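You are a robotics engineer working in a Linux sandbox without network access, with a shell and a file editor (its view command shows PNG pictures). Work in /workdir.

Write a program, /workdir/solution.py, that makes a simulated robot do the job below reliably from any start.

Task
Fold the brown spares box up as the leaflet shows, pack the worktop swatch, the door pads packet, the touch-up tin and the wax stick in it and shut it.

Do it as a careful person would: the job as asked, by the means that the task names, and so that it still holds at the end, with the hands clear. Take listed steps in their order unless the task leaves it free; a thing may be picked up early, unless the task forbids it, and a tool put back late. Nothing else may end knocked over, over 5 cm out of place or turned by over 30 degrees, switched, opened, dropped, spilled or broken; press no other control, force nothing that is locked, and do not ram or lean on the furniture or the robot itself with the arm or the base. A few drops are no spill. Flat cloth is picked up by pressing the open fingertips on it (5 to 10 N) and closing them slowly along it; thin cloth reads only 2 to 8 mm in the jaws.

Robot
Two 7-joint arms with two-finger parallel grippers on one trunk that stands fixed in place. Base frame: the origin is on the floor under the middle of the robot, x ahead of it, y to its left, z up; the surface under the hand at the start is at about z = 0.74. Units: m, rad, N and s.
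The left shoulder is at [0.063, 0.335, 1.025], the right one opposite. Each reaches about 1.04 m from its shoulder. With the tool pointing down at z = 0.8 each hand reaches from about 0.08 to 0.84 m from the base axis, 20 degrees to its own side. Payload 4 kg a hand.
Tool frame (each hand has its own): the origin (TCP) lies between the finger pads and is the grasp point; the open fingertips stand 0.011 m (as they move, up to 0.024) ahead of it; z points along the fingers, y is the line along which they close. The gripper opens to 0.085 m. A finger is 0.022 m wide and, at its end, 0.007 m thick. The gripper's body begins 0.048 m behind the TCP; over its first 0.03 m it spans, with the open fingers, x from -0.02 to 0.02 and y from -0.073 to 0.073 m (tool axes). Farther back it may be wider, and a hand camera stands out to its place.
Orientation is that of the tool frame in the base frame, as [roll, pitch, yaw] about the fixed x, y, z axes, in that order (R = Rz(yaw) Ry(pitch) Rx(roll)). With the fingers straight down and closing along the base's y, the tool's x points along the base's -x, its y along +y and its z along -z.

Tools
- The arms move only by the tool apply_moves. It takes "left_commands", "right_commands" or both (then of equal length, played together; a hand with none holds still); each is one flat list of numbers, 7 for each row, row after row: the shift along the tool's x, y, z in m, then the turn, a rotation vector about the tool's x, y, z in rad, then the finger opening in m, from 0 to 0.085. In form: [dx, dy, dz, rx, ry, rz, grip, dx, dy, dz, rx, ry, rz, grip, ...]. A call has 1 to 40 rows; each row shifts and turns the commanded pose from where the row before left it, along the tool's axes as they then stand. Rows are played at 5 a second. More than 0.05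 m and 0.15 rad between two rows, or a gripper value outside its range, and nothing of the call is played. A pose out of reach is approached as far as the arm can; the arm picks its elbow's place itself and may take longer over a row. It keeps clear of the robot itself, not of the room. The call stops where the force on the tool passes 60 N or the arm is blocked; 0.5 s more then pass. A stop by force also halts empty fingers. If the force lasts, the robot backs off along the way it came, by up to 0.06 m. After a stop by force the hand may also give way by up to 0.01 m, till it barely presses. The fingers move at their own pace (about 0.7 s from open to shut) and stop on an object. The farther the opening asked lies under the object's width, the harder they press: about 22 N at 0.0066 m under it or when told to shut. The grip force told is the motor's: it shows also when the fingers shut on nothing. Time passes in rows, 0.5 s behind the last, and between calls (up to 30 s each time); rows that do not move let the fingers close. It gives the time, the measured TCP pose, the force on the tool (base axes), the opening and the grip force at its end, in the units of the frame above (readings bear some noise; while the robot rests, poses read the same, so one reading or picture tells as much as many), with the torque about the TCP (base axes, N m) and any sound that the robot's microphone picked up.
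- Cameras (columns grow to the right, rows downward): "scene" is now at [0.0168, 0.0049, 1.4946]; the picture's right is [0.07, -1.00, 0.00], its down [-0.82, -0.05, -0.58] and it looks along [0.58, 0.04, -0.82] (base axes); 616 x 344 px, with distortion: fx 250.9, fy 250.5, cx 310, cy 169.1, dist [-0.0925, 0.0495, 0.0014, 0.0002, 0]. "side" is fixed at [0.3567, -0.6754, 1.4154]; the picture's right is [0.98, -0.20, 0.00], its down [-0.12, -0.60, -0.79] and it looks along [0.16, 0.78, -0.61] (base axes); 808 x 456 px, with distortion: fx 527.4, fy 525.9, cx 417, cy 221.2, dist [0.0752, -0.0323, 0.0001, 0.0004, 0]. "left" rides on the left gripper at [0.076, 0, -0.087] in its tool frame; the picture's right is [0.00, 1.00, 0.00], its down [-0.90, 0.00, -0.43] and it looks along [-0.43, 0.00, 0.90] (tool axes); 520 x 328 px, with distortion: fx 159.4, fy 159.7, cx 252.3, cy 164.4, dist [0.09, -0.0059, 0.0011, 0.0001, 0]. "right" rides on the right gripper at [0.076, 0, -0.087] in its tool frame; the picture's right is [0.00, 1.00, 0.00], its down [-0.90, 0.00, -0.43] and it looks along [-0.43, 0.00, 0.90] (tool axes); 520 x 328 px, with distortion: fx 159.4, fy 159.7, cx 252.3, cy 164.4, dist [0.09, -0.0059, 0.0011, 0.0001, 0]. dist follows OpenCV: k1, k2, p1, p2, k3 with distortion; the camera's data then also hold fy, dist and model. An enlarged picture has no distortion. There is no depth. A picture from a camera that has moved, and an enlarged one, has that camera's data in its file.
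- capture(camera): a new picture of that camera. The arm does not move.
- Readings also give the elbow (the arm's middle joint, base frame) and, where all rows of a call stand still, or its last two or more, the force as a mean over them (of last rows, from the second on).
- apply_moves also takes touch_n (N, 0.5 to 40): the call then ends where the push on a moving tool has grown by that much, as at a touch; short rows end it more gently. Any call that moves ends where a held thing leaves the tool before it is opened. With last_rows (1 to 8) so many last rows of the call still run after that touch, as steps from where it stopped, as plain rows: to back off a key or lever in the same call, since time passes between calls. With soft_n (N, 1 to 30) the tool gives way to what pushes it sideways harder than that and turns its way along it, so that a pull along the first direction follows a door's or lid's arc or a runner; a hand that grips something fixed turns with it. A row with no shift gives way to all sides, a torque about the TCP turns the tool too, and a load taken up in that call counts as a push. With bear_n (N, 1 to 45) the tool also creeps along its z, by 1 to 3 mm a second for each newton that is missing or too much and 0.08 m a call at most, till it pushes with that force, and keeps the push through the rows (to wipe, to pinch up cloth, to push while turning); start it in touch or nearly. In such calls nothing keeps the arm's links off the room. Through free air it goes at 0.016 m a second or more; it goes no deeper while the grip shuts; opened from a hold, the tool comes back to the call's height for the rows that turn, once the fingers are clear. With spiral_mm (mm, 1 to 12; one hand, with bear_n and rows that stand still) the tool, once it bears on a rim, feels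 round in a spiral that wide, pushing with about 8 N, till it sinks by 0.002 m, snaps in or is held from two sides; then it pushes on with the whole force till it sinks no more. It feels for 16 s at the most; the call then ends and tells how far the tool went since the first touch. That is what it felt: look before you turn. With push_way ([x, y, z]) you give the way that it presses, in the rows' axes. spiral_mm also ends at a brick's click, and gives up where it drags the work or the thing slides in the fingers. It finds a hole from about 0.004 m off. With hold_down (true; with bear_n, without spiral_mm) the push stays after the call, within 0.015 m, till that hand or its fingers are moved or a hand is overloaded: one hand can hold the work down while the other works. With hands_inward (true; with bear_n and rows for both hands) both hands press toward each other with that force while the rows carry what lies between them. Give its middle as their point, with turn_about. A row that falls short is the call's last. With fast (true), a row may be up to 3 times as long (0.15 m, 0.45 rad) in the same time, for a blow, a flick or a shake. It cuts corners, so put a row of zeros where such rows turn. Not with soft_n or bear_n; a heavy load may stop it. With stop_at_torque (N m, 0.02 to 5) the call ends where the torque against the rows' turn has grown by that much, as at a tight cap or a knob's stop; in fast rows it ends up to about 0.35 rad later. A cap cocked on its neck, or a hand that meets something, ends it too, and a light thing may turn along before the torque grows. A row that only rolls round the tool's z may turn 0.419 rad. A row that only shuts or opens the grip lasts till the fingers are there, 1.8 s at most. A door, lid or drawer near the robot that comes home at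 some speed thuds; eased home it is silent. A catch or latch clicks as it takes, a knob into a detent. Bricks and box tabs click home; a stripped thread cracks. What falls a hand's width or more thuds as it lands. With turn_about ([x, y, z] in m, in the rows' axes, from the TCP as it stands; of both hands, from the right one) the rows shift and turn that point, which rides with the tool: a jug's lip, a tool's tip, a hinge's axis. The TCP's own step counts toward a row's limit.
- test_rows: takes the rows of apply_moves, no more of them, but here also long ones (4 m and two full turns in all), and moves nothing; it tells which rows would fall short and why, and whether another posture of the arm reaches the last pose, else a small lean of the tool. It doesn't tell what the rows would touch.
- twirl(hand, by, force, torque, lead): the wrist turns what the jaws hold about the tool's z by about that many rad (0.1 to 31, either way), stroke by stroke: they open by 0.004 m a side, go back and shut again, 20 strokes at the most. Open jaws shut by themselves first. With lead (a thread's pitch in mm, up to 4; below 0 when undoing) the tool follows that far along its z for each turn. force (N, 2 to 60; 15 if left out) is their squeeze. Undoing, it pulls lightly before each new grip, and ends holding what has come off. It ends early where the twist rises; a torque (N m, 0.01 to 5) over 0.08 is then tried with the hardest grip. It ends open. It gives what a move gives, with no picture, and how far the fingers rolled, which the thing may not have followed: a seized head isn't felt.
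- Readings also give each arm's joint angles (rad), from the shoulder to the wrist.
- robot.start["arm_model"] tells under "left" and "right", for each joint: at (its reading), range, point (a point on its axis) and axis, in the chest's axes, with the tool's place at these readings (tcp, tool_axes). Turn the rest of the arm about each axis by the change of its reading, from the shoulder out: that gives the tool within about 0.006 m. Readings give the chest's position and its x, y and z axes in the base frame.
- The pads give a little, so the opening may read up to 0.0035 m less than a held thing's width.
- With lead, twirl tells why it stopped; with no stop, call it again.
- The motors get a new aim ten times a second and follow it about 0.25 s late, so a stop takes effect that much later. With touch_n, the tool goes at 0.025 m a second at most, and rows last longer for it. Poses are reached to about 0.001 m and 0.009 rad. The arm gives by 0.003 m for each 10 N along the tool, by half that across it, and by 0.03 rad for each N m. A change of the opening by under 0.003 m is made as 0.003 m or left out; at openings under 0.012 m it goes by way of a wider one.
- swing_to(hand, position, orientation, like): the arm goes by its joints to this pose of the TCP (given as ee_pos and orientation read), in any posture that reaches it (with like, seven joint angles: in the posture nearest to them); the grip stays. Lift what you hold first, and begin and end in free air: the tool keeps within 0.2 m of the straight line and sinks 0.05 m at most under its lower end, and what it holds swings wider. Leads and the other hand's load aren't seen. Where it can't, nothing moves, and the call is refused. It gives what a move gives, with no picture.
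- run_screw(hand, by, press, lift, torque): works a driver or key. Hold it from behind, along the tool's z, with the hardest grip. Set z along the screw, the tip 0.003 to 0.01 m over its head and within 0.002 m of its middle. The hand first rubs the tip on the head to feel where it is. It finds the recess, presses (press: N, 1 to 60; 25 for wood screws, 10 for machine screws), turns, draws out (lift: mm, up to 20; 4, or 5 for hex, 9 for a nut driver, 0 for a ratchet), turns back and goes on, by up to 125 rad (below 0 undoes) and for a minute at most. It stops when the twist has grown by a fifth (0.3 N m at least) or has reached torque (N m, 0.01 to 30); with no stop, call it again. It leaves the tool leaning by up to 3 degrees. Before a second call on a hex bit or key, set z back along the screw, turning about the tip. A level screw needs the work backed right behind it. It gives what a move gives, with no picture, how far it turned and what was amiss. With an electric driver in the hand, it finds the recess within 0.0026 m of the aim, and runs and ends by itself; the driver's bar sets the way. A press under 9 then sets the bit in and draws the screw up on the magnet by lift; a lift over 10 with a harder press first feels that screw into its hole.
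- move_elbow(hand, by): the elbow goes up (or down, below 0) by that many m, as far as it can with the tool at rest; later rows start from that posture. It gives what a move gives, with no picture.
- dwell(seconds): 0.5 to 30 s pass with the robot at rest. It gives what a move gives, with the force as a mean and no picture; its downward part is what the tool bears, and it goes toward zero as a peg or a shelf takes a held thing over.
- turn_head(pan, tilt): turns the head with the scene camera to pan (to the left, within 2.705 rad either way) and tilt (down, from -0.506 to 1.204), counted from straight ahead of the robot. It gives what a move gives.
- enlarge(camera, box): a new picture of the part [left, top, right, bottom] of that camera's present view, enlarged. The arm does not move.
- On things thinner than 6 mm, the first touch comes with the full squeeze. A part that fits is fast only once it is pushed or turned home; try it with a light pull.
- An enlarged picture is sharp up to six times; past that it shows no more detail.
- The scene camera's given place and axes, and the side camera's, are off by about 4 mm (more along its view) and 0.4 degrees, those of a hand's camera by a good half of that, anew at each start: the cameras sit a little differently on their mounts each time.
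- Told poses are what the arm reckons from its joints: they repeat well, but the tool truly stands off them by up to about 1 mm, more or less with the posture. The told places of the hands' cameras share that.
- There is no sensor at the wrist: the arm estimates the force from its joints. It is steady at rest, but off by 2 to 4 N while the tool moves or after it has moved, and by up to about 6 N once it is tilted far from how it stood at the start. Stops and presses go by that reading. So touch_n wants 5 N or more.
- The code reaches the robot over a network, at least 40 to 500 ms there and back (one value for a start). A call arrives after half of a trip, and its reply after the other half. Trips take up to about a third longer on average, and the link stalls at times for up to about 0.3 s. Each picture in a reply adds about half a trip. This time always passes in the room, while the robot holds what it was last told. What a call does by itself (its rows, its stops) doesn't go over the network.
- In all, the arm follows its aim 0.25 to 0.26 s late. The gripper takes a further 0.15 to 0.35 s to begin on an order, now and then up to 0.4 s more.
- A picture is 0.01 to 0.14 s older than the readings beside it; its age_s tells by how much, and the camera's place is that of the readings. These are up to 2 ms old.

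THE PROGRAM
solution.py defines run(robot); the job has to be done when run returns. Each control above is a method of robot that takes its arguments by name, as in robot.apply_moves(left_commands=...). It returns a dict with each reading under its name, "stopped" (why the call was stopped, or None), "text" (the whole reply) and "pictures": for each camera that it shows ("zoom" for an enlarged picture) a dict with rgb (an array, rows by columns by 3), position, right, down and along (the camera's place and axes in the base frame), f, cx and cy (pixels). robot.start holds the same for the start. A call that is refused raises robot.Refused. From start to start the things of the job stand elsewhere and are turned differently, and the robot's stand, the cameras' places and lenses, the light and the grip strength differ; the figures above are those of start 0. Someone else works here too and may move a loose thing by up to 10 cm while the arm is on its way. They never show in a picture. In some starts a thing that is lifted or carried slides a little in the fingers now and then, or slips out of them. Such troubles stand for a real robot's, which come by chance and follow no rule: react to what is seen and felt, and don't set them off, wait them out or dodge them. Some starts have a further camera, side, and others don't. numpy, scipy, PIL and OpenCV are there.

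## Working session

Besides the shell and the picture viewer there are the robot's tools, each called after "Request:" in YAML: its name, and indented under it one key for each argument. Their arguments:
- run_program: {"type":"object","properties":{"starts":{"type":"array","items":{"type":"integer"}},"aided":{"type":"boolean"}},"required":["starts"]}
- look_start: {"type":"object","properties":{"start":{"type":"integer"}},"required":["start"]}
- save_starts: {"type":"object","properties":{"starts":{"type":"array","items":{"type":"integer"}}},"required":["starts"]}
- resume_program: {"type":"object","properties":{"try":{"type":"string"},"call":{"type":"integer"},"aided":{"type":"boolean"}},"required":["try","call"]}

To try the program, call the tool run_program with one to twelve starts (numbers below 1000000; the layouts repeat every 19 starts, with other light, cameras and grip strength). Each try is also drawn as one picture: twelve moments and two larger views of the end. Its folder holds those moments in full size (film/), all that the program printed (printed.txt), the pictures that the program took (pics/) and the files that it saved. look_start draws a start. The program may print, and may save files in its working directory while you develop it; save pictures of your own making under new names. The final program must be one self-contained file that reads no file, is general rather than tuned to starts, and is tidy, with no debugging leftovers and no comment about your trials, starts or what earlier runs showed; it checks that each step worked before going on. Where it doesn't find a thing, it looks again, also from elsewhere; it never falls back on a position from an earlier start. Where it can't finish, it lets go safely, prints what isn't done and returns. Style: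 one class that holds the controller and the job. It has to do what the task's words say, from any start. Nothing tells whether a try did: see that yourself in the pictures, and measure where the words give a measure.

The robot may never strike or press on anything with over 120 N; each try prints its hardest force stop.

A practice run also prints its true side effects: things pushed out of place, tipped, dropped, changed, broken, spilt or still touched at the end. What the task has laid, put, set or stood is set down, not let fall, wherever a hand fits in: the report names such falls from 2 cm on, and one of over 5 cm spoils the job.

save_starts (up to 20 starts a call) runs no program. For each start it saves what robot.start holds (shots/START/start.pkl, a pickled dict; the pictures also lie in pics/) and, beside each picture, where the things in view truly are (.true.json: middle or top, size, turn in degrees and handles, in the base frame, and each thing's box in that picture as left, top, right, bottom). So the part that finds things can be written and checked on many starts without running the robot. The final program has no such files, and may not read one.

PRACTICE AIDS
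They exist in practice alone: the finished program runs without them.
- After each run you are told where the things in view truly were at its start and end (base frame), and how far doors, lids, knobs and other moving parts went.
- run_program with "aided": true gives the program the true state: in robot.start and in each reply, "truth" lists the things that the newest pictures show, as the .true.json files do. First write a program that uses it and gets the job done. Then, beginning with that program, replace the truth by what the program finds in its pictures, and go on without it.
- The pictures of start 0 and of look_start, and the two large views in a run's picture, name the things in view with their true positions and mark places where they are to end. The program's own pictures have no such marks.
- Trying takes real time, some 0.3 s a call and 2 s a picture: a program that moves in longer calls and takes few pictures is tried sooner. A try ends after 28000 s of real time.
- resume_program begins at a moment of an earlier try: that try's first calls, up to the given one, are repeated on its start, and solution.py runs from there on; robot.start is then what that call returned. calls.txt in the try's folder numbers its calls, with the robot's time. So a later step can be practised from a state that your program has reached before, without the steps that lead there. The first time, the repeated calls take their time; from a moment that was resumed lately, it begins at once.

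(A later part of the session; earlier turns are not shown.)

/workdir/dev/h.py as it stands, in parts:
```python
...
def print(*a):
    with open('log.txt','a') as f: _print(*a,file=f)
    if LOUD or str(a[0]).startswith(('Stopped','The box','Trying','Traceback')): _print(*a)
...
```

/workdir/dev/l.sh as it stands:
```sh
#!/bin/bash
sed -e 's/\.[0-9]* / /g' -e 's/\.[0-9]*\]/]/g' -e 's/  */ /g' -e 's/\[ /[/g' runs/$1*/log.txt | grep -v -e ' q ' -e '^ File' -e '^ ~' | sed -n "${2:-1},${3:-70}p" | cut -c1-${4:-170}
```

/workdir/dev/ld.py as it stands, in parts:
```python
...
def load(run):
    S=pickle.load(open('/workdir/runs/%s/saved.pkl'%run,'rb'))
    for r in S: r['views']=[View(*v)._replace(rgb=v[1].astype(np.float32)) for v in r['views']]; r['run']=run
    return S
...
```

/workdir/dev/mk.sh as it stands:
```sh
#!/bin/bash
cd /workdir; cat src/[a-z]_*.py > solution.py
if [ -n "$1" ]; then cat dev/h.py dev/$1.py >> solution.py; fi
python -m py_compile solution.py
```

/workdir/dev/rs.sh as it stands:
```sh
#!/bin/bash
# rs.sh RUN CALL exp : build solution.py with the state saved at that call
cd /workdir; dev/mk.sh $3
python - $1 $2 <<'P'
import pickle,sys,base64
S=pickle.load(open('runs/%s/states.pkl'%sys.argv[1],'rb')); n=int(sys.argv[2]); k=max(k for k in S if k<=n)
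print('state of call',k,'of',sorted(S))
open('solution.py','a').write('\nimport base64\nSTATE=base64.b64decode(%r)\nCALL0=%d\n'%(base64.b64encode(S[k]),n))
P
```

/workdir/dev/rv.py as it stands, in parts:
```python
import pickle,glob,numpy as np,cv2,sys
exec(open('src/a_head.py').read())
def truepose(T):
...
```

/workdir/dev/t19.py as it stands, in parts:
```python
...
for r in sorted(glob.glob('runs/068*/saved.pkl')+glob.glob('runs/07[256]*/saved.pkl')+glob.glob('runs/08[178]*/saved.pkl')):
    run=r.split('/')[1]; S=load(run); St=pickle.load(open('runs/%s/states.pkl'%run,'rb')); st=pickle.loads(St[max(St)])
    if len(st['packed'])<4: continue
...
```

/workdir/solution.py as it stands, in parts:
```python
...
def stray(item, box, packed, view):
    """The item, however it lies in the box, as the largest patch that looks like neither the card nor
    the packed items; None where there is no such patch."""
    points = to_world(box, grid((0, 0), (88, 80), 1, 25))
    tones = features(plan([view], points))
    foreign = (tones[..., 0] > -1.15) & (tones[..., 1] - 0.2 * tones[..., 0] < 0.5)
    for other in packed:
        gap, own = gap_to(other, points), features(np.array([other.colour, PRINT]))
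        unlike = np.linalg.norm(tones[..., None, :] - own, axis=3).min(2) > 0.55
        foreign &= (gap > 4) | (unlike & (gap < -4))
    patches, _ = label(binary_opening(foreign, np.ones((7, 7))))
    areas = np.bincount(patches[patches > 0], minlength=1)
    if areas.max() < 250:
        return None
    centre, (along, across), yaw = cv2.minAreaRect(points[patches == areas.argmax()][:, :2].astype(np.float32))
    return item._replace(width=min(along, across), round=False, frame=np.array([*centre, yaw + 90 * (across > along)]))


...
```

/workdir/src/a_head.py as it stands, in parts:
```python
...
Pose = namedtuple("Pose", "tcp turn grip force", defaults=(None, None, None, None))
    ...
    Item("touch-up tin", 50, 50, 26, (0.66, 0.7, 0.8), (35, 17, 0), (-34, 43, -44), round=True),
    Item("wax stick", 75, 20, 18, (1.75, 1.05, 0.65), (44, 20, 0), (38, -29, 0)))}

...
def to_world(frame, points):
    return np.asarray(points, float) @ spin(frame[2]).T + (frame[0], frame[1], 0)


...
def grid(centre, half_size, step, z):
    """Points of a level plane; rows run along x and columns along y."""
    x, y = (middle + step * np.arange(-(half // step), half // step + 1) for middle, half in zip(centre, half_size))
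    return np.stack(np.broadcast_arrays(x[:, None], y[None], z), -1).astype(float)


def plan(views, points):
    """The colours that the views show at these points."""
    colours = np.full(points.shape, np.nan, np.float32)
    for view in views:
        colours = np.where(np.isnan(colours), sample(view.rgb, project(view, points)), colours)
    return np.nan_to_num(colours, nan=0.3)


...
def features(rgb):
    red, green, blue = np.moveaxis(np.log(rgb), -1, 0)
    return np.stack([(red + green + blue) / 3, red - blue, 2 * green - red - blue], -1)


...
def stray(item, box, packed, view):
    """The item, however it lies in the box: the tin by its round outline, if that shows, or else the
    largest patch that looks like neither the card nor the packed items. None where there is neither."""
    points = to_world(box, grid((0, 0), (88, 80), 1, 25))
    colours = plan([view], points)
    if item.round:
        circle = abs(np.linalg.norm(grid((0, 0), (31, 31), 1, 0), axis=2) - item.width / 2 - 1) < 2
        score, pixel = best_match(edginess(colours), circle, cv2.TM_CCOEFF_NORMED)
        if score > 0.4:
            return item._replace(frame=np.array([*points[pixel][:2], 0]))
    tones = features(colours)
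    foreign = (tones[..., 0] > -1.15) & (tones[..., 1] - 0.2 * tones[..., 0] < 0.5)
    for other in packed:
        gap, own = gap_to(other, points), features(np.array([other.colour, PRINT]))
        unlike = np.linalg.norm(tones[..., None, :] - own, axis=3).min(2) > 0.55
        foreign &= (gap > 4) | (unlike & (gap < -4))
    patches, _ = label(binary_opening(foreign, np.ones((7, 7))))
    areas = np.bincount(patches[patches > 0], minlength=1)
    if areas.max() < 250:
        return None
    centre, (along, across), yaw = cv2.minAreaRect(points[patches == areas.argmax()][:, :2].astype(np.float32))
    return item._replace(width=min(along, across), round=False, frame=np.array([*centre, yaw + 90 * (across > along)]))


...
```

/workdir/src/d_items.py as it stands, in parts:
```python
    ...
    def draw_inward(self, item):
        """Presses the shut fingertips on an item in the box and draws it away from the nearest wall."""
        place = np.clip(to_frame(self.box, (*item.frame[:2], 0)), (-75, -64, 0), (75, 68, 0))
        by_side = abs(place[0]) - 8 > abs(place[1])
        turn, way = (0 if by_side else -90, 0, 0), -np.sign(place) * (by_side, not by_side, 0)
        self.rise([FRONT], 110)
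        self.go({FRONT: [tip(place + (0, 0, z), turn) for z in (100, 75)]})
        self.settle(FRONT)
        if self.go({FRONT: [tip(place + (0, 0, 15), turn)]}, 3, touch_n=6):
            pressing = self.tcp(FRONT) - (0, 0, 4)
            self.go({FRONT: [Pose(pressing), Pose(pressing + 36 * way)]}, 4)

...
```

```bash
cd /workdir; python - <<'P'
a='src/a_head.py'; s=open(a).read()
i=s.index('    """The item, however it lies in the box: the tin'); j=s.index('    foreign = (tones')
s=s[:i]+'''    """The item, however it lies in the box, as the largest patch that looks like neither the card nor
    the packed items; None where there is no such patch."""
    points = to_world(box, grid((0, 0), (88, 80), 1, 25))
    tones = features(plan([view], points))
'''+s[j:]
open(a,'w').write(s)
import pickle
for r in ('075_start1915','075_start1917','075_start1918'):
    S=pickle.load(open('runs/%s/states.pkl'%r,'rb')); k=[k for k in sorted(S) if not pickle.loads(S[k])['packed']][-1]; st=pickle.loads(S[k])
    print(r,k,st['flip'],{n[:3]:[round(float(x)) for x in (v[-1] if isinstance(v,tuple) else v)[:2]] for n,v in st['items'].items()})
P
cp -r src dev/src_093
```

```text
075_start1915 323 -1 {'doo': [581, 392], 'tou': [491, -367], 'wor': [795, -308], 'wax': [675, -387]}
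075_start1917 314 -1 {'doo': [588, 403], 'tou': [741, -379], 'wor': [572, -365], 'wax': [774, -272]}
075_start1918 362 -1 {'doo': [606, 400], 'tou': [518, -479], 'wor': [711, -484], 'wax': [735, -380]}
```

```bash
cd /workdir; (echo 'DROP={"wor":[1,-22],"doo":[0],"tou":[2,-2],"wax":[1,-20]}'; cat dev/drops.py) > dev/x14.py; dev/rs.sh 075_start1917 314 x14
```

```text
state of call 314 of [24, 33, 42, 60, 84, 93, 118, 130, 142, 154, 166, 214, 225, 249, 273, 297, 314, 345, 373, 401, 442, 465]
```

Request:
resume_program:
  try: "runs/075_start1917"
  call: 314
  aided: true

```text
start 1917: the program ran to its end; ended at 1781 s after 741 calls; force stops 0; side effects: none; picture: runs/093_start1917/film.png
truly, at the start (base frame, m): brown spares box middle [0.51, 0.115, 0.741], turned -152.0 degrees; worktop swatch middle [0.569, 0.366, 0.75], turned 22.0 degrees; brown spares box inside top [0.511, 0.114, 0.743], turned -152.0 degrees; door pads packet middle [0.589, -0.402, 0.75], turned -162.0 degrees; touch-up tin middle [0.737, 0.379, 0.753], turned -136.0 degrees; wax stick middle [0.77, 0.272, 0.749], turned 19.0 degrees; brown spares box inner wall middle [0.428, 0.271, 0.741], turned to -0.0 degrees (shut 90.0, open 0.0); brown spares box wall top middle [0.442, 0.244, 0.741], turned to -0.0 degrees (shut 90.0, open 0.0); brown spares box front wall middle [0.456, 0.216, 0.741], turned to -0.0 degrees (shut 90.0, open 0.0); brown spares box right back ear middle [0.457, -0.04, 0.741], turned to 0.0 degrees (shut 90.0, open 0.0); brown spares box left front ear middle [0.563, 0.27, 0.741], turned to -0.0 degrees (shut 90.0, open 0.0); brown spares box right lid wing middle [0.519, -0.136, 0.741], turned to 0.0 degrees (shut 90.0, open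 0.0); brown spares box right front ear middle [0.352, 0.159, 0.741], turned to -0.0 degrees (shut 90.0, open 0.0); brown spares box back wall middle [0.563, 0.014, 0.741], turned to -0.0 degrees (shut 90.0, open 0.0); brown spares box right side middle [0.404, 0.06, 0.741], turned to 0.0 degrees (shut 90.0, open 0.0); brown spares box lid middle [0.614, -0.082, 0.741], turned to 0.0 degrees (shut 90.0, open 0.0)
truly, at the end (base frame, m): brown spares box middle [0.466, 0.059, 0.741], turned 177.0 degrees; worktop swatch middle [0.44, 0.089, 0.753], turned -93.0 degrees; brown spares box inside top [0.465, 0.057, 0.743], turned 177.0 degrees; door pads packet middle [0.495, 0.022, 0.753], turned 87.0 degrees; touch-up tin middle [0.43, 0.017, 0.756], turned -109.0 degrees; wax stick middle [0.525, 0.377, 0.75], turned -15.0 degrees; brown spares box lid flap middle [0.453, -0.234, 0.852], turned to 50.2 degrees (shut 90.0, open 0.0); brown spares box right lid wing middle [0.372, -0.144, 0.818], turned to 95.3 degrees (shut 90.0, open 0.0); brown spares box lid middle [0.456, -0.153, 0.797], turned to -1.0 degrees (shut 90.0, open 0.0); brown spares box wall top middle [0.469, 0.142, 0.797], turned to 86.3 degrees (shut 90.0, open 0.0); brown spares box left lid wing middle [0.54, -0.151, 0.818], turned to 98.6 degrees (shut 90.0, open 0.0); brown spares box right front ear middle [0.407, 0.145, 0.769], turned to 89.6 degrees (shut 90.0, open 0.0); brown spares box front wall middle [0.469, 0.145, 0.769], turned to 89.5 degrees (shut 90.0, open 0.0); brown spares box inner wall middle [0.469, 0.138, 0.77], turned to 92.9 degrees (shut 90.0, open 0.0); brown spares box left front ear middle [0.532, 0.139, 0.77], turned to 89.6 degrees (shut 90.0, open 0.0)
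truly, parts that move: brown spares box inner wall turns from 90 (shut) to 0 (open) degrees: -0 at the start, -0 to 126.1 on the way, 92.9 at the end; brown spares box wall top turns from 90 (shut) to 0 (open) degrees: -0 at the start, -0 to 88 on the way, 86.3 at the end; brown spares box front wall turns from 90 (shut) to 0 (open) degrees: -0 at the start, -0 to 90.7 on the way, 89.5 at the end; brown spares box right back ear turns from 90 (shut) to 0 (open) degrees: 0 at the start, -36.2 to 162.7 on the way, 83 at the end; brown spares box left front ear turns from 90 (shut) to 0 (open) degrees: -0 at the start, -36.4 to 159.9 on the way, 89.6 at the end; brown spares box right lid wing turns from 90 (shut) to 0 (open) degrees: 0 at the start, 0 to 166.2 on the way, 95.3 at the end; brown spares box right front ear turns from 90 (shut) to 0 (open) degrees: -0 at the start, -36.2 to 157.9 on the way, 89.6 at the end; brown spares box back wall turns from 90 (shut) to 0 (open) degrees: -0 at the start, -0.1 to 70.6 on the way, 24.6 at the end
Trying to pack the worktop swatch: test drop.
Trying to pack the worktop swatch: test drop.
Trying to pack the door pads packet: test drop.
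Trying to pack the touch-up tin: test drop.
Trying to pack the touch-up tin: test drop.
Trying to pack the wax stick: test drop.
Trying to pack the wax stick: the grasp missed the wax stick.
Trying to pack the wax stick: the grasp missed the wax stick.
Trying to pack the wax stick: the wax stick slipped out.
Trying to pack the wax stick: the grasp missed the wax stick.
Traceback Traceback (most recent call last):
  File "solution.py", line 1502, in guarded
    try: f(s)
         ~^^^
  File "solution.py", line 1576, in job
    try: steps(s,'pack the worktop','pack the wax'); s.survey(); pic('packed'); steps(s,'shut')
         ~~~~~^^^^^^^^^^^^^^^^^^^^^^^^^^^^^^^^^^^^^
  File "solution.py", line 1507, in steps
    for x in L[i:j+1]: s.see_through(x)
                       ~~~~~~~~~~~~~^^^
  File "solution.py", line 1482, in see_through
    s.say('==',step.what); BoxPacker.see_through(s,step)
                           ~~~~~~~~~~~~~~~~~~~~~^^^^^^^^
  File "solution.py", line 1388, in see_through
    raise Setback(f"{TRIES} tries to {step.what} failed")
<run_path>.Setback: 5 tries to pack the wax stick failed
```

```bash
cd /workdir; r=$(ls -d runs/09* | tail -1); echo $r; cp $r/sheet.png /tmp/a.png; dev/l.sh ${r:5:3} 1 260 90 | grep -v -e ' match .* f[34]' -e 'match.* s[56]' -e ' box \['
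```

```text
runs/093_start1917
#314 t640 == pack the worktop swatch
#319 t644 items door h20L [589 401 521 ][0 -0] touc h26L [737 -379 137 ][0 -0] work h20 [5
 match work h20 l f0 s83 [568 -365 159 ]
#330 t668 drop 1 at [-0 -85 91]
Trying to pack the worktop swatch: test drop.
#340 t678 truth wor [37 -176] z10 wax [304 -209] z9
 stray None
#351 t696 draw [-1 71 0 ]
 match work h20 l f0 s94 [503 -237 126 ]
 match work h20 l f0 s94 [503 -237 126 ]
#378 t740 items door h20L [589 401 523 ][0 -0] touc h26L [737 -379 137 ][0 -0] work h20 [5
#390 t765 draw [-0 -71 0 ]
 match work h20 l f0 s94 [504 -380 126 ]
 match work h20 l f0 s94 [504 -380 126 ]
#416 t804 items door h20L [589 401 521 ][0 -0] touc h26L [737 -379 137 ][0 -0] work h20 [5
#426 t825 drop -22 at [-16 -61 92 ]
Trying to pack the worktop swatch: test drop.
#436 t836 truth wor [-13 -55] z38 wax [306 -210] z9
 stray (array([-17.5, -55 ]), 'yaw180 w50')
 stray (array([-14.5, -56 ]), 'yaw180 w48')
 match work h20 l f0 s92 [448 -402 88 ]
 match work h20 l f0 s92 [448 -402 88 ]
#475 t906 items door h20L [589 401 521 ][0 -0] touc h26L [737 -379 137 ][0 -0] work h20 [4
#491 t934 packed at [-26 -26] 90
#497 t940 == pack the door pads packet
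#502 t946 items door h20L [589 401 521 ][0 -0] touc h26L [737 -379 137 ][0 -0] wax h18L [7
 match door h20L r f0 s85 [586 402 161 ]
#515 t975 drop 0 at [90 43 90]
Trying to pack the door pads packet: test drop.
#525 t985 truth doo [90 44] z66 wax [305 -211] z9
 stray (array([82.5, 48 ]), 'yaw90 w11')
 stray (array([76., 43]), 'yaw90 w24')
 !542 stopped in row 3 (left hand): the force on the tool changed by as much as was asked;
 stray (array([31.6, 37]), 'yaw94 w44')
 stray (array([32.1, 38]), 'yaw94 w44')
 !588 stopped in row 8 (left hand): the force on the tool changed by as much as was asked;
 match door h20 l f0 s88 [498 -380 94]
#600 t1114 items door h20 [498 -380 94][1 0] touc h26L [737 -379 137 ][0 -0] wax h18L [770
#617 t1144 packed at [28 34] 88
#623 t1151 == pack the touch-up tin
#628 t1156 items touc h26L [737 -379 137 ][0 -0] wax h18L [770 -273 161 ][0 -1]
 match touc h26L l f0 s85 [736 -378 135 ]
#639 t1177 drop 2 at [43 -85 89]
Trying to pack the touch-up tin: test drop.
#649 t1186 truth tou [46 -182] z13 wax [307 -210] z9
 stray None
#660 t1204 draw [-0 69 0 ]
 match touc h26 l f0 s76 [502 -240 175 ]
#687 t1244 items touc h26 [502 -240 175 ][-7 1] wax h18L [770 -273 161 ][0 -1]
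#699 t1266 draw [-1 -70 -0 ]
 match touc h26 l f0 s75 [504 -378 173 ]
#725 t1301 items touc h26 [504 -378 173 ][-8 1] wax h18L [770 -273 161 ][0 -1]
#735 t1320 drop -2 at [-4 -83 91]
Trying to pack the touch-up tin: test drop.
#745 t1330 truth tou [4 -198 ] z13 wax [302 -217 ] z9
 stray None
#756 t1346 draw [-1 67 -0 ]
 match touc h26L l f0 s94 [472 -256 146 ]
#783 t1383 items touc h26L [472 -256 146 ][0 -0] wax h18L [770 -273 161 ][0 -1]
 !792 stopped in row 4 (left hand): the force on the tool changed by as much as was asked;
#796 t1406 draw [-0 -70 -0 ]
 match touc h26L l f0 s92 [474 -380 144 ]
#822 t1440 items touc h26L [474 -380 144 ][0 0 ] wax h18L [770 -273 161 ][0 -1]
#838 t1465 packed at [-32 42] 107
#844 t1471 == pack the wax stick
#849 t1477 items wax h18L [770 -273 161 ][0 -1]
 match wax h18L l f0 s85 [769 -272 161 ]
#867 t1506 items wax h18L [710 -354 161 ][0 0]
 match wax h18L l f0 s85 [709 -354 161 ]
#878 t1526 drop 1 at [52 -84 93]
Trying to pack the wax stick: test drop.
#888 t1535 truth wax [54 -140] z10
 stray None
#899 t1553 draw [-0 68 -0 ]
 match wax h18L l f0 s90 [522 -198 15 ]
#926 t1591 items wax h18L [522 -198 15 ][-0 -0]
#938 t1614 draw [0 -69 -0 ]
 match wax h18L l f0 s89 [525 -378 15 ]
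#964 t1648 items wax h18L [525 -378 15 ][0 0]
Trying to pack the wax stick: the grasp missed the wax stick.
 match wax h18L l f0 s89 [525 -378 15 ]
#987 t1683 items wax h18L [525 -378 15 ][0 -0]
Trying to pack the wax stick: the grasp missed the wax stick.
 match wax h18L l f0 s89 [525 -378 15 ]
#1010 t1716 items wax h18L [525 -378 15 ][0 -0]
Trying to pack the wax stick: the wax stick slipped out.
 match wax h18L l f0 s89 [525 -378 15 ]
#1034 t1751 items wax h18L [525 -378 15 ][0 -0]
Trying to pack the wax stick: the grasp missed the wax stick.
Traceback Traceback (most recent call last):
 try: f(s)
 try: steps(s,'pack the worktop','pack the wax'); s.survey(); pic('packed'); steps(s,'shut
 for x in L[i:j+1]: s.see_through(x)
 s.say('==',step.what); BoxPacker.see_through(s,step)
 raise Setback(f"{TRIES} tries to {step.what} failed")
<run_path>.Setback: 5 tries to pack the wax stick failed
```

View /tmp/a.png

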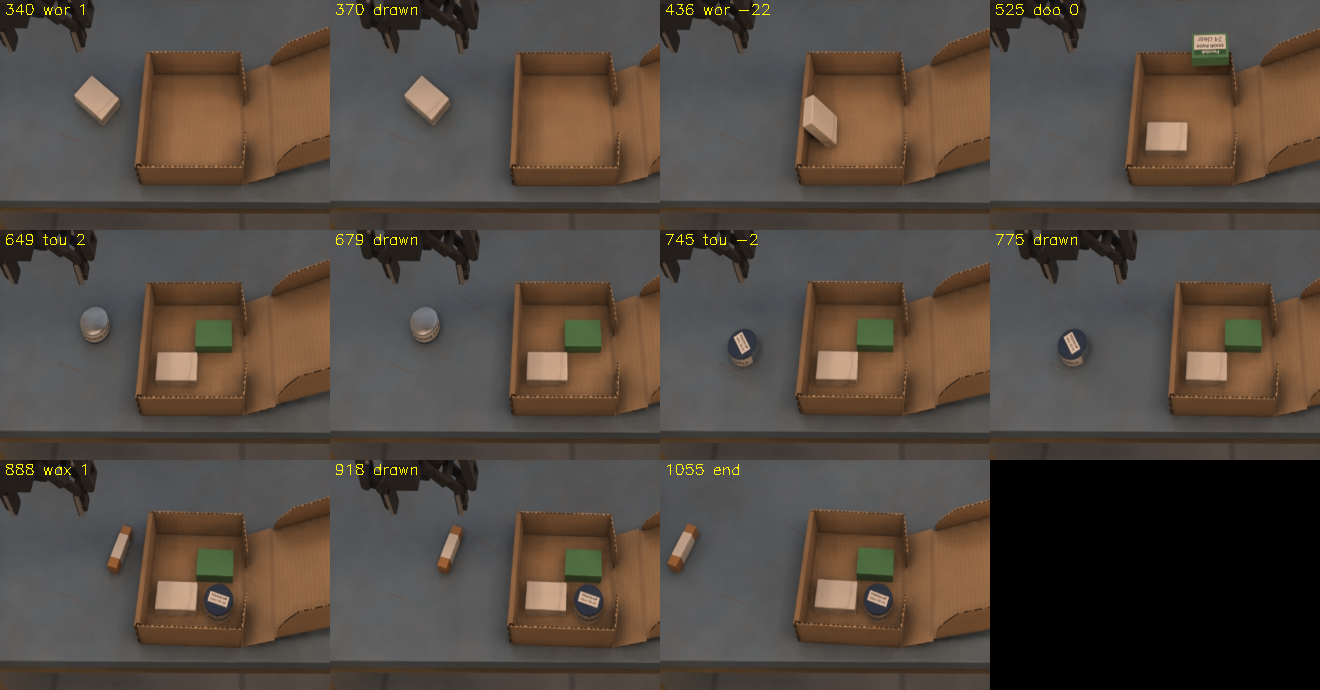

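```bash
cd /workdir; sed -i 's/Item("wax stick", 75, 20, 18, (1.75, 1.05, 0.65), (44, 20, 0)/Item("wax stick", 75, 19, 19, (1.75, 1.05, 0.65), (44, 19, 0)/' src/a_head.py; grep -n 'wax stick' src/*.py
(echo 'DROP={"tou":[-5],"wax":[1,-20]}'; cat dev/drops.py) > dev/x14.py; dev/rs.sh 075_start1917 314 x14
```

```text
src/a_head.py:67:    Item("wax stick", 75, 19, 19, (1.75, 1.05, 0.65), (44, 19, 0), (38, -29, 0)))}
state of call 314 of [24, 33, 42, 60, 84, 93, 118, 130, 142, 154, 166, 214, 225, 249, 273, 297, 314, 345, 373, 401, 442, 465]
```

Request:
resume_program:
  try: "runs/075_start1917"
  call: 314
  aided: true

```text
start 1917: the program ran to its end; ended at 1397 s after 476 calls; force stops 0; side effects: wax stick was let fall 5 cm into its place; picture: runs/094_start1917/film.png
truly, at the start (base frame, m): brown spares box middle [0.51, 0.115, 0.741], turned -152.0 degrees; worktop swatch middle [0.569, 0.366, 0.75], turned 22.0 degrees; brown spares box inside top [0.511, 0.114, 0.743], turned -152.0 degrees; door pads packet middle [0.589, -0.402, 0.75], turned -162.0 degrees; touch-up tin middle [0.737, 0.379, 0.753], turned -136.0 degrees; wax stick middle [0.77, 0.272, 0.749], turned 19.0 degrees; brown spares box inner wall middle [0.428, 0.271, 0.741], turned to -0.0 degrees (shut 90.0, open 0.0); brown spares box wall top middle [0.442, 0.244, 0.741], turned to -0.0 degrees (shut 90.0, open 0.0); brown spares box front wall middle [0.456, 0.216, 0.741], turned to -0.0 degrees (shut 90.0, open 0.0); brown spares box right back ear middle [0.457, -0.04, 0.741], turned to 0.0 degrees (shut 90.0, open 0.0); brown spares box left front ear middle [0.563, 0.27, 0.741], turned to -0.0 degrees (shut 90.0, open 0.0); brown spares box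 right lid wing middle [0.519, -0.136, 0.741], turned to 0.0 degrees (shut 90.0, open 0.0); brown spares box right front ear middle [0.352, 0.159, 0.741], turned to -0.0 degrees (shut 90.0, open 0.0); brown spares box back wall middle [0.563, 0.014, 0.741], turned to -0.0 degrees (shut 90.0, open 0.0); brown spares box right side middle [0.404, 0.06, 0.741], turned to 0.0 degrees (shut 90.0, open 0.0); brown spares box lid middle [0.614, -0.082, 0.741], turned to 0.0 degrees (shut 90.0, open 0.0)
truly, at the end (base frame, m): brown spares box middle [0.487, 0.058, 0.741], turned 179.0 degrees; worktop swatch middle [0.432, 0.091, 0.753], turned 85.0 degrees; brown spares box inside top [0.487, 0.056, 0.743], turned 179.0 degrees; door pads packet middle [0.515, 0.021, 0.753], turned 88.0 degrees; touch-up tin middle [0.46, 0.023, 0.768], turned -47.0 degrees; wax stick middle [0.491, 0.082, 0.752], turned -5.0 degrees; brown spares box wall top middle [0.488, 0.141, 0.797], turned to 86.2 degrees (shut 90.0, open 0.0); brown spares box right front ear middle [0.426, 0.142, 0.769], turned to 89.6 degrees (shut 90.0, open 0.0); brown spares box front wall middle [0.488, 0.144, 0.769], turned to 89.5 degrees (shut 90.0, open 0.0); brown spares box inner wall middle [0.488, 0.137, 0.77], turned to 93.1 degrees (shut 90.0, open 0.0); brown spares box lid flap middle [0.488, 0.134, 0.767], turned to 87.9 degrees (shut 90.0, open 0.0); brown spares box left front ear middle [0.55, 0.14, 0.769], turned to 89.6 degrees (shut 90.0, open 0.0)
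truly, parts that move: brown spares box inner wall turns from 90 (shut) to 0 (open) degrees: -0 at the start, -0 to 93.1 on the way, 93.1 at the end; brown spares box wall top turns from 90 (shut) to 0 (open) degrees: -0 at the start, -0 to 86.4 on the way, 86.2 at the end; brown spares box front wall turns from 90 (shut) to 0 (open) degrees: -0 at the start, -0 to 89.5 on the way, 89.5 at the end; brown spares box right back ear turns from 90 (shut) to 0 (open) degrees: 0 at the start, 0 to 90.1 on the way, 89.6 at the end; brown spares box left front ear turns from 90 (shut) to 0 (open) degrees: -0 at the start, -0 to 89.6 on the way, 89.6 at the end; brown spares box right lid wing turns from 90 (shut) to 0 (open) degrees: 0 at the start, 0 to 95.4 on the way, 95.3 at the end; brown spares box right front ear turns from 90 (shut) to 0 (open) degrees: -0 at the start, -0 to 89.6 on the way, 89.6 at the end; brown spares box back wall turns from 90 (shut) to 0 (open) degrees: -0 at the start, -0 to 90.5 on the way, 90 at the end
Trying to pack the touch-up tin: test drop.
Trying to pack the wax stick: test drop.
Trying to pack the wax stick: test drop.
```

```bash
cd /workdir; r=$(ls -d runs/09* | tail -1); echo $r; cp $r/sheet.png /tmp/a.png; dev/l.sh ${r:5:3} 1 260 90 | grep -v -e ' match .* f[34]' -e 'match.* s[5]' -e ' box \[.*\] $'
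```

```text
runs/094_start1917
#314 t640 == pack the worktop swatch
#319 t644 items door h20L [589 401 521 ][0 -0] touc h26L [737 -379 137 ][0 -0] work h20 [5
 match work h20 l f0 s84 [568 -365 159 ]
#336 t675 packed at [-26 -26] 88
#342 t682 == pack the door pads packet
#347 t688 items door h20L [589 401 521 ][0 -0] touc h26L [737 -379 137 ][0 -0] wax h19L [7
 match door h20L r f0 s85 [586 402 161 ]
#366 t722 packed at [28 32] 270
#372 t729 == pack the touch-up tin
#377 t735 items touc h26L [737 -379 137 ][0 -0] wax h19L [769 -272 161 ][-1 -0]
 match touc h26L l f0 s85 [736 -378 135 ]
#388 t757 drop -5 at [40 -79 90]
Trying to pack the touch-up tin: test drop.
#398 t767 truth tou [24 -30] z28 wax [305 -209] z9
 stray (array([22.2, -32]), 'yaw178 w30')
 stray (array([21.4, -30]), 'yaw177 w29')
 match touc h26L l f0 s71 [479 -382 -4 ]
 match touc h26 l f0 s65 [481 -383 90 ]
#435 t830 items touc h26 [481 -383 90 ][-6 -2] wax h19L [769 -272 161 ][-1 -0]
 !448 stopped in row 4 (left hand): the force on the tool changed by as much as was asked;
#453 t860 packed at [-34 38] 148
#459 t866 == pack the wax stick
#464 t872 items wax h19L [769 -272 161 ][-1 -0]
 match wax h19L l f0 s84 [769 -272 161 ]
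#482 t900 items wax h19L [711 -355 161 ][0 0 ]
 match wax h19L l f0 s83 [711 -355 161 ]
#493 t920 drop 1 at [54 -84 92]
Trying to pack the wax stick: test drop.
#503 t929 truth
 stray None
#514 t947 draw [-1 70 0 ]
 match wax h19L l f0 s90 [519 -205 -2 ]
 match wax h75 l f0 s68 [499 -191 85 ]
#541 t987 items wax h19L [519 -205 -2 ][0 -56]
#553 t1009 draw [-0 -70 0 ]
 match wax h19L l f0 s90 [518 -380 -2 ]
 match wax h75 l f0 s71 [499 -378 85 ]
#579 t1044 items wax h19L [518 -380 -2 ][-0 0 ]
#589 t1064 drop -20 at [31 -65 93]
Trying to pack the wax stick: test drop.
#599 t1074 truth wax [34 -60] z12
 stray (array([35., -59]), 'yaw0 w20')
 stray (array([35.7, -60]), 'yaw3 w20')
 !616 stopped in row 4 (left hand): the force on the tool changed by as much as was asked;
 !630 stopped in row 20 (left hand): the force on the tool changed by as much as was asked
 stray (array([36.1, -23]), 'yaw2 w21')
 stray (array([36.6, -24]), 'yaw4 w21')
 !655 stopped in row 8 (left hand): the force on the tool changed by as much as was asked;
 !669 stopped in row 20 (left hand): the force on the tool changed by as much as was asked
 stray (array([-65.5, -32]), 'yaw90 w25')
 stray (array([-66 , -32]), 'yaw90 w26')
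 !694 stopped in row 5 (left hand): the force on the tool changed by as much as was asked;
 !726 stopped in row 20 (left hand): the force on the tool changed by as much as was asked
 stray (array([42 , 35]), 'yaw92 w18')
 stray (array([42.5, 35]), 'yaw92 w19')
#748 t1319 packed at [42 35] 92
#760 t1330 == shut the lid
#783 t1389 box [487 -58 1 ] err [0 -0 -0 ] back=89/90 lid=92/92 flap=74/88
```

View /tmp/a.png

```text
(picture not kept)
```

```bash
cd /workdir; python - <<'P'
def sub(f,a,b):
    s=open(f).read(); assert s.count(a)==1,(f,a,s.count(a)); open(f,'w').write(s.replace(a,b))
d='src/d_items.py'
sub(d,'''        turn, way = (0 if by_side else -90, 0, 0), -np.sign(place) * (by_side, not by_side, 0)
''','''        way = np.clip(np.clip(place, -30, 30) - place, -36, 36) * (by_side, not by_side, 0)
        turn = (0 if by_side else -90, 0, 0)
''')
sub(d,"Pose(pressing + 36 * way)","Pose(pressing + way)")
P
sed -n '/def pick/,/def holding/p;/def retrieve/,/def stow/p' src/d_items.py
(echo 'DROP={"doo":[-16],"wax":[-20]}'; cat dev/drops.py) > dev/x14.py; dev/rs.sh 075_start1915 323 x14
```

```text
    def pick(self, name):
        """Takes the item, after a look from just above it, and lifts it clear of the others."""
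        hand = self.hand_for(self.items[name].frame)
        for attempt in range(TRIES):
            item = self.items[name]
            place, (turn, width, opening) = item.frame[:2], self.choose_grasp(item)
            z = max(4, item.height - 32) + FINGER_HALF * sin(np.hypot(*turn[1:]))
            grasp = tip((*place, z), turn, width)._replace(grip=opening)
            hover = grasp._replace(tcp=grasp.tcp + (0, 0, 65))
            if attempt and np.linalg.norm(hover.tcp - self.aim[hand].tcp) < 12:
                break
            if not attempt:
                self.go({hand: [hover._replace(tcp=within_reach(hand, hover.tcp + (0, 0, 130)))]}, frame=WORLD)
            self.go({hand: [hover]}, frame=WORLD)
            self.settle(hand)
            if name not in self.fallen:
                self.look_closely(name, hand)
        self.go({hand: [hover, grasp._replace(tcp=grasp.tcp + (0, 0, 35))]}, 20, WORLD)
        if self.go({hand: [grasp]}, 10, WORLD, touch_n=10):
            raise Setback(f"the fingers met something beside the {name}")
        self.go({hand: [Pose(grip=width + 4), Pose(grip=width - SQUEEZE)]})
        self.load = Load(name, hand, width, [self.aim[hand]])
        if not self.holding() or self.opening(hand) > width + 3:
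            self.load = None
            raise Setback(f"the grasp missed the {name}")
        self.carry([Pose(grasp.tcp + (0, 0, CARRY))], WORLD)
        return hand, grasp.tcp[2]

    def take_by_feel(self, item):
        """Goes as deep into the box as it can round an item that may lean any way, and closes the jaws
        step by step. Tells whether they hold it."""
        turn, width, opening = self.choose_grasp(item)
        above, deep = (tip((*item.frame[:2], z), turn, width)._replace(grip=opening) for z in (85, CARD + 5))
        self.go({FRONT: [above._replace(tcp=above.tcp + (0, 0, 60)), above]}, frame=WORLD)
        self.settle(FRONT)
        if self.go({FRONT: [deep]}, 10, WORLD, touch_n=10):
            self.go({FRONT: [Pose(self.aim[FRONT].tcp + (0, 0, 5))]}, 5, WORLD)
        for grip in np.arange(opening, 12, -SQUEEZE):
            self.go({FRONT: [Pose(grip=grip)]})
            if self.reading(FRONT, "grip_force") > 6:
                self.load = Load(item.name, FRONT, grip + SQUEEZE, [self.aim[FRONT]])
                return True
        return False

    def draw_inward(self, item):
        """Presses the shut fingertips on an item in the box and draws it away from the nearest wall."""
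        place = np.clip(to_frame(self.box, (*item.frame[:2], 0)), (-75, -64, 0), (75, 68, 0))
        by_side = abs(place[0]) - 8 > abs(place[1])
        way = np.clip(np.clip(place, -30, 30) - place, -36, 36) * (by_side, not by_side, 0)
        turn = (0 if by_side else -90, 0, 0)
        self.rise([FRONT], 110)
        self.go({FRONT: [tip(place + (0, 0, z), turn) for z in (100, 75)]})
        self.settle(FRONT)
        if self.go({FRONT: [tip(place + (0, 0, 15), turn)]}, 3, touch_n=6):
            pressing = self.tcp(FRONT) - (0, 0, 4)
            self.go({FRONT: [Pose(pressing), Pose(pressing + way)]}, 4)

    def holding(self):
    def retrieve(self, name):
        """Lays the item on the table again if it has fallen into the box. Where the fingers cannot
        get hold of it, it stays as packed, so long as it is out of the way of the lid's wings and flap."""
        for attempt in range(TRIES):
            views, item = self.survey(), self.search_in_box(name)
            if not item:
                return
            self.items[name] = item
            if attempt > 2 and self.in_box(item.frame, 50):
                self.packed[name] = self.items.pop(name)
                return
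            shift = self.way_aside(name, FRONT, views)
            if self.take_by_feel(item):
                lifted = self.aim[FRONT].tcp + (0, 0, OVER_WALL)
                self.carry([Pose(lifted)], WORLD)
                self.carry([Pose(lifted + shift)], WORLD)
                self.set_down(finger_length(self.load.width) + 5, OVER_WALL)
                self.items[name] = ITEMS[name]._replace(frame=item.frame + shift)
                return
            self.draw_inward(item)
            self.locate_box()
        raise Setback(f"the {name} is stuck by a wall of the box")

    def pack(self, name):
        """Gets the item to lie flat and free, where an upright hand can take it by its width, and stows it."""
        if self.in_box(self.items[name].frame, 130):
            self.retrieve(name)
        for _ in range(TRIES):
            if name in self.packed:
                return
            close, views = self.make_room(), self.survey()
            self.find_items(views)
            grasp = self.choose_grasp(self.items[name])
            if close or any(grasp.turn[1:]) or grasp.width != self.items[name].width:
                self.park(close or name, views)
            else:
                self.stow(name)

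    def stow(self, name):
state of call 323 of [42, 51, 69, 93, 118, 130, 140, 152, 164, 176, 225, 235, 259, 283, 306, 323, 353, 381, 422, 450, 473]
```

Request:
resume_program:
  try: "runs/075_start1915"
  call: 323
  aided: true

```text
start 1915: the program ran to its end; ended at 1073 s after 320 calls; force stops 0; side effects: spare wax was dropped, not set down; wax stick was let fall 5 cm into its place; picture: runs/095_start1915/film.png
truly, at the start (base frame, m): brown spares box middle [0.599, 0.112, 0.741], turned 167.0 degrees; worktop swatch middle [0.795, 0.302, 0.75], turned 44.0 degrees; brown spares box inside top [0.598, 0.11, 0.743], turned 167.0 degrees; door pads packet middle [0.575, -0.325, 0.75], turned -92.0 degrees; touch-up tin middle [0.491, 0.361, 0.753], turned -88.0 degrees; wax stick middle [0.676, 0.381, 0.749], turned -124.0 degrees; brown spares box lid middle [0.547, -0.105, 0.741], turned to 0.0 degrees (shut 90.0, open 0.0); brown spares box lid flap middle [0.523, -0.207, 0.741], turned to 0.0 degrees (shut 90.0, open 0.0); brown spares box right lid wing middle [0.441, -0.084, 0.741], turned to 0.0 degrees (shut 90.0, open 0.0); brown spares box right front ear middle [0.509, 0.249, 0.741], turned to -0.0 degrees (shut 90.0, open 0.0); brown spares box left lid wing middle [0.652, -0.134, 0.741], turned to 0.0 degrees (shut 90.0, open 0.0); brown spares box back wall middle [0.572, 0.001, 0.741], turned to -0.0 degrees (shut 90.0, open 0.0); brown spares box inner wall middle [0.639, 0.283, 0.741], turned to -0.0 degrees (shut 90.0, open 0.0); brown spares box wall top middle [0.632, 0.253, 0.741], turned to -0.0 degrees (shut 90.0, open 0.0); brown spares box right back ear middle [0.457, 0.03, 0.741], turned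 to 0.0 degrees (shut 90.0, open 0.0); brown spares box front wall middle [0.625, 0.223, 0.741], turned to -0.0 degrees (shut 90.0, open 0.0)
truly, at the end (base frame, m): brown spares box middle [0.466, 0.067, 0.741], turned -180.0 degrees; worktop swatch middle [0.439, 0.097, 0.753], turned 90.0 degrees; brown spares box inside top [0.466, 0.065, 0.743], turned -180.0 degrees; door pads packet middle [0.495, 0.033, 0.753], turned -90.0 degrees; touch-up tin middle [0.433, 0.024, 0.756], turned -46.0 degrees; wax stick middle [0.505, 0.096, 0.752], turned -180.0 degrees; brown spares box wall top middle [0.466, 0.15, 0.797], turned to 85.1 degrees (shut 90.0, open 0.0); brown spares box right front ear middle [0.404, 0.15, 0.769], turned to 89.6 degrees (shut 90.0, open 0.0); brown spares box front wall middle [0.466, 0.154, 0.769], turned to 89.5 degrees (shut 90.0, open 0.0); brown spares box inner wall middle [0.466, 0.146, 0.77], turned to 94.1 degrees (shut 90.0, open 0.0); brown spares box lid flap middle [0.466, 0.143, 0.767], turned to 87.9 degrees (shut 90.0, open 0.0); brown spares box left front ear middle [0.528, 0.15, 0.769], turned to 89.6 degrees (shut 90.0, open 0.0)
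truly, parts that move: brown spares box lid turns from 90 (shut) to 0 (open) degrees: 0 at the start, 0 to 92.3 on the way, 92.3 at the end; brown spares box lid flap turns from 90 (shut) to 0 (open) degrees: 0 at the start, 0 to 104.1 on the way, 87.9 at the end; brown spares box right lid wing turns from 90 (shut) to 0 (open) degrees: 0 at the start, 0 to 167.1 on the way, 95.6 at the end; brown spares box right front ear turns from 90 (shut) to 0 (open) degrees: -0 at the start, -40.2 to 160.1 on the way, 89.6 at the end; brown spares box left lid wing turns from 90 (shut) to 0 (open) degrees: 0 at the start, 0 to 169.5 on the way, 96.8 at the end; brown spares box back wall turns from 90 (shut) to 0 (open) degrees: -0 at the start, -0.1 to 90.5 on the way, 90 at the end; brown spares box inner wall turns from 90 (shut) to 0 (open) degrees: -0 at the start, -0 to 124.9 on the way, 94.1 at the end; brown spares box wall top turns from 90 (shut) to 0 (open) degrees: -0 at the start, -0 to 89.3 on the way, 85.1 at the end
Trying to pack the door pads packet: test drop.
Trying to pack the wax stick: test drop.
```

```bash
cd /workdir; r=$(ls -d runs/09* | tail -1); echo $r; cp $r/sheet.png /tmp/a.png; dev/l.sh ${r:5:3} 1 260 90 | grep -v -e ' match ' -e ' box \[.*\] $' -e ' items '
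```

```text
runs/095_start1915
#323 t600 == pack the worktop swatch
 !359 stopped in row 4 (left hand): the force on the tool changed by as much as was asked;
#364 t666 packed at [-28 -26] 90
#370 t671 == pack the door pads packet
#388 t705 drop -16 at [75 39 90]
Trying to pack the door pads packet: test drop.
#398 t715 truth doo [28 41] z13
 stray (array([29 , 40]), 'yaw90 w44')
 stray (array([29.5, 41]), 'yaw90 w43')
#451 t802 packed at [28 35] 88
#457 t807 == pack the touch-up tin
#479 t836 packed at [-32 42] 47
#485 t842 == pack the wax stick
#501 t864 drop -20 at [45 -63 93]
Trying to pack the wax stick: test drop.
#511 t872 truth wax [47 -61] z12
 stray (array([46.5, -59]), 'yaw0 w21')
 stray (array([47 , -61]), 'yaw0 w19')
 !528 stopped in row 5 (left hand): the force on the tool changed by as much as was asked;
 !541 stopped in row 20 (left hand): the force on the tool changed by as much as was asked
 stray (array([47.5, -31]), 'yaw0 w21')
 stray (array([48.5, -32 ]), 'yaw0 w20')
#601 t1002 packed at [38 -29] 0
#613 t1012 == shut the lid
#636 t1067 box [466 -67 -0] err [0 -0 -0] back=90/90 lid=92/92 flap=75/88
```

View /tmp/a.png

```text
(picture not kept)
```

```bash
cd /workdir; r=runs/095_start1915; sed -n '/#501/,/#601/p' $r/log.txt | grep -v ' q ' | cut -c1-140; grep -n -E '^ *(55[0-9]|56[0-9]|57[0-9]|58[0-9]|59[0-9]|60[01])\b' $r/calls.txt | cut -c1-110 | head -60
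```

```text
#501 t864 drop -20 at [ 45.3 -63.5  93.9]
Trying to pack the wax stick: test drop.
#511 t872    truth wax [ 47.2 -61.8] z12
#511 t872 box [467.  -66.2   0. ] err [ 1.  -0.2  0. ] 
      stray (array([ 46.5, -59.5]), 'yaw0 w21')
      stray (array([ 47. , -61.5]), 'yaw0 w19')
   !528 stopped in row 5 (left hand): the force on the tool changed by as much as was asked; the commanded pose now lies on the row's line, 
   !541 stopped in row 20 (left hand): the force on the tool changed by as much as was asked; the commanded pose now lies on the row's line,
#549 t928 box [467.  -65.9   0.1] err [1.  0.1 0.1] 
      stray (array([ 47.5, -31.5]), 'yaw0 w21')
      stray (array([ 48.5, -32. ]), 'yaw0 w20')
      match wax  h19L l f0 s89 [ 515.  -377.8    0. ]
      match wax  h19 l f0 s51 [ 515.  -378.6    0. ]
      match wax  h19 l f0 s51 [ 515.  -378.6    0. ]
      match wax  h75 l f0 s68 [ 494.8 -378.6   85. ]
#585 t980 items wax  h19L [ 515.  -377.8    0. ][-1.   1.2]
      match wax  h19L l f42 s68 [505.1 -94.    0. ]
      match wax  h19L l f3 s87 [505.1 -94.8   0. ]
#601 t1002   packed at [ 38. -29.] 0
550:550 929.4 s apply_moves
551:551 930.2 s apply_moves
552:552 932.9 s apply_moves
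553:553 933.0 s enlarge
554:554 933.0 s enlarge
555:555 934.6 s apply_moves
556:556 935.4 s apply_moves
557:557 936.2 s apply_moves
558:558 939.7 s apply_moves
559:559 939.8 s enlarge
560:560 942.6 s apply_moves
561:561 945.4 s apply_moves
562:562 945.4 s enlarge
563:563 948.2 s apply_moves
564:564 951.6 s apply_moves
565:565 953.1 s apply_moves
566:566 956.7 s apply_moves
567:567 957.5 s apply_moves
568:568 958.8 s apply_moves
569:569 960.0 s apply_moves
570:570 961.3 s apply_moves
571:571 962.6 s apply_moves
572:572 963.8 s apply_moves
573:573 966.3 s apply_moves
574:574 969.7 s apply_moves
575:575 971.3 s apply_moves
576:576 972.0 s apply_moves
577:577 973.4 s apply_moves
578:578 974.2 s apply_moves
579:579 975.2 s apply_moves
580:580 976.9 s apply_moves
581:581 976.9 s enlarge
582:582 977.1 s enlarge
583:583 978.5 s apply_moves
584:584 978.5 s enlarge
585:585 980.0 s apply_moves
586:586 983.2 s apply_moves
587:587 984.6 s apply_moves
588:588 985.4 s apply_moves
589:589 986.5 s apply_moves
590:590 988.5 s apply_moves
591:591 990.1 s apply_moves
592:592 991.0 s apply_moves
593:593 992.8 s apply_moves
594:594 995.0 s apply_moves
595:595 995.8 s apply_moves
596:596 995.8 s enlarge
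597:597 998.4 s apply_moves
598:598 999.8 s apply_moves
599:599 1000.5 s apply_moves
600:600 1001.9 s apply_moves
601:601 1002.0 s enlarge
```

```bash
cd /workdir; cp -r src dev/src_095; printf 'def run(robot):\n    robot.dwell(seconds=1)\n' > solution.py
```

```text
(no output)
```

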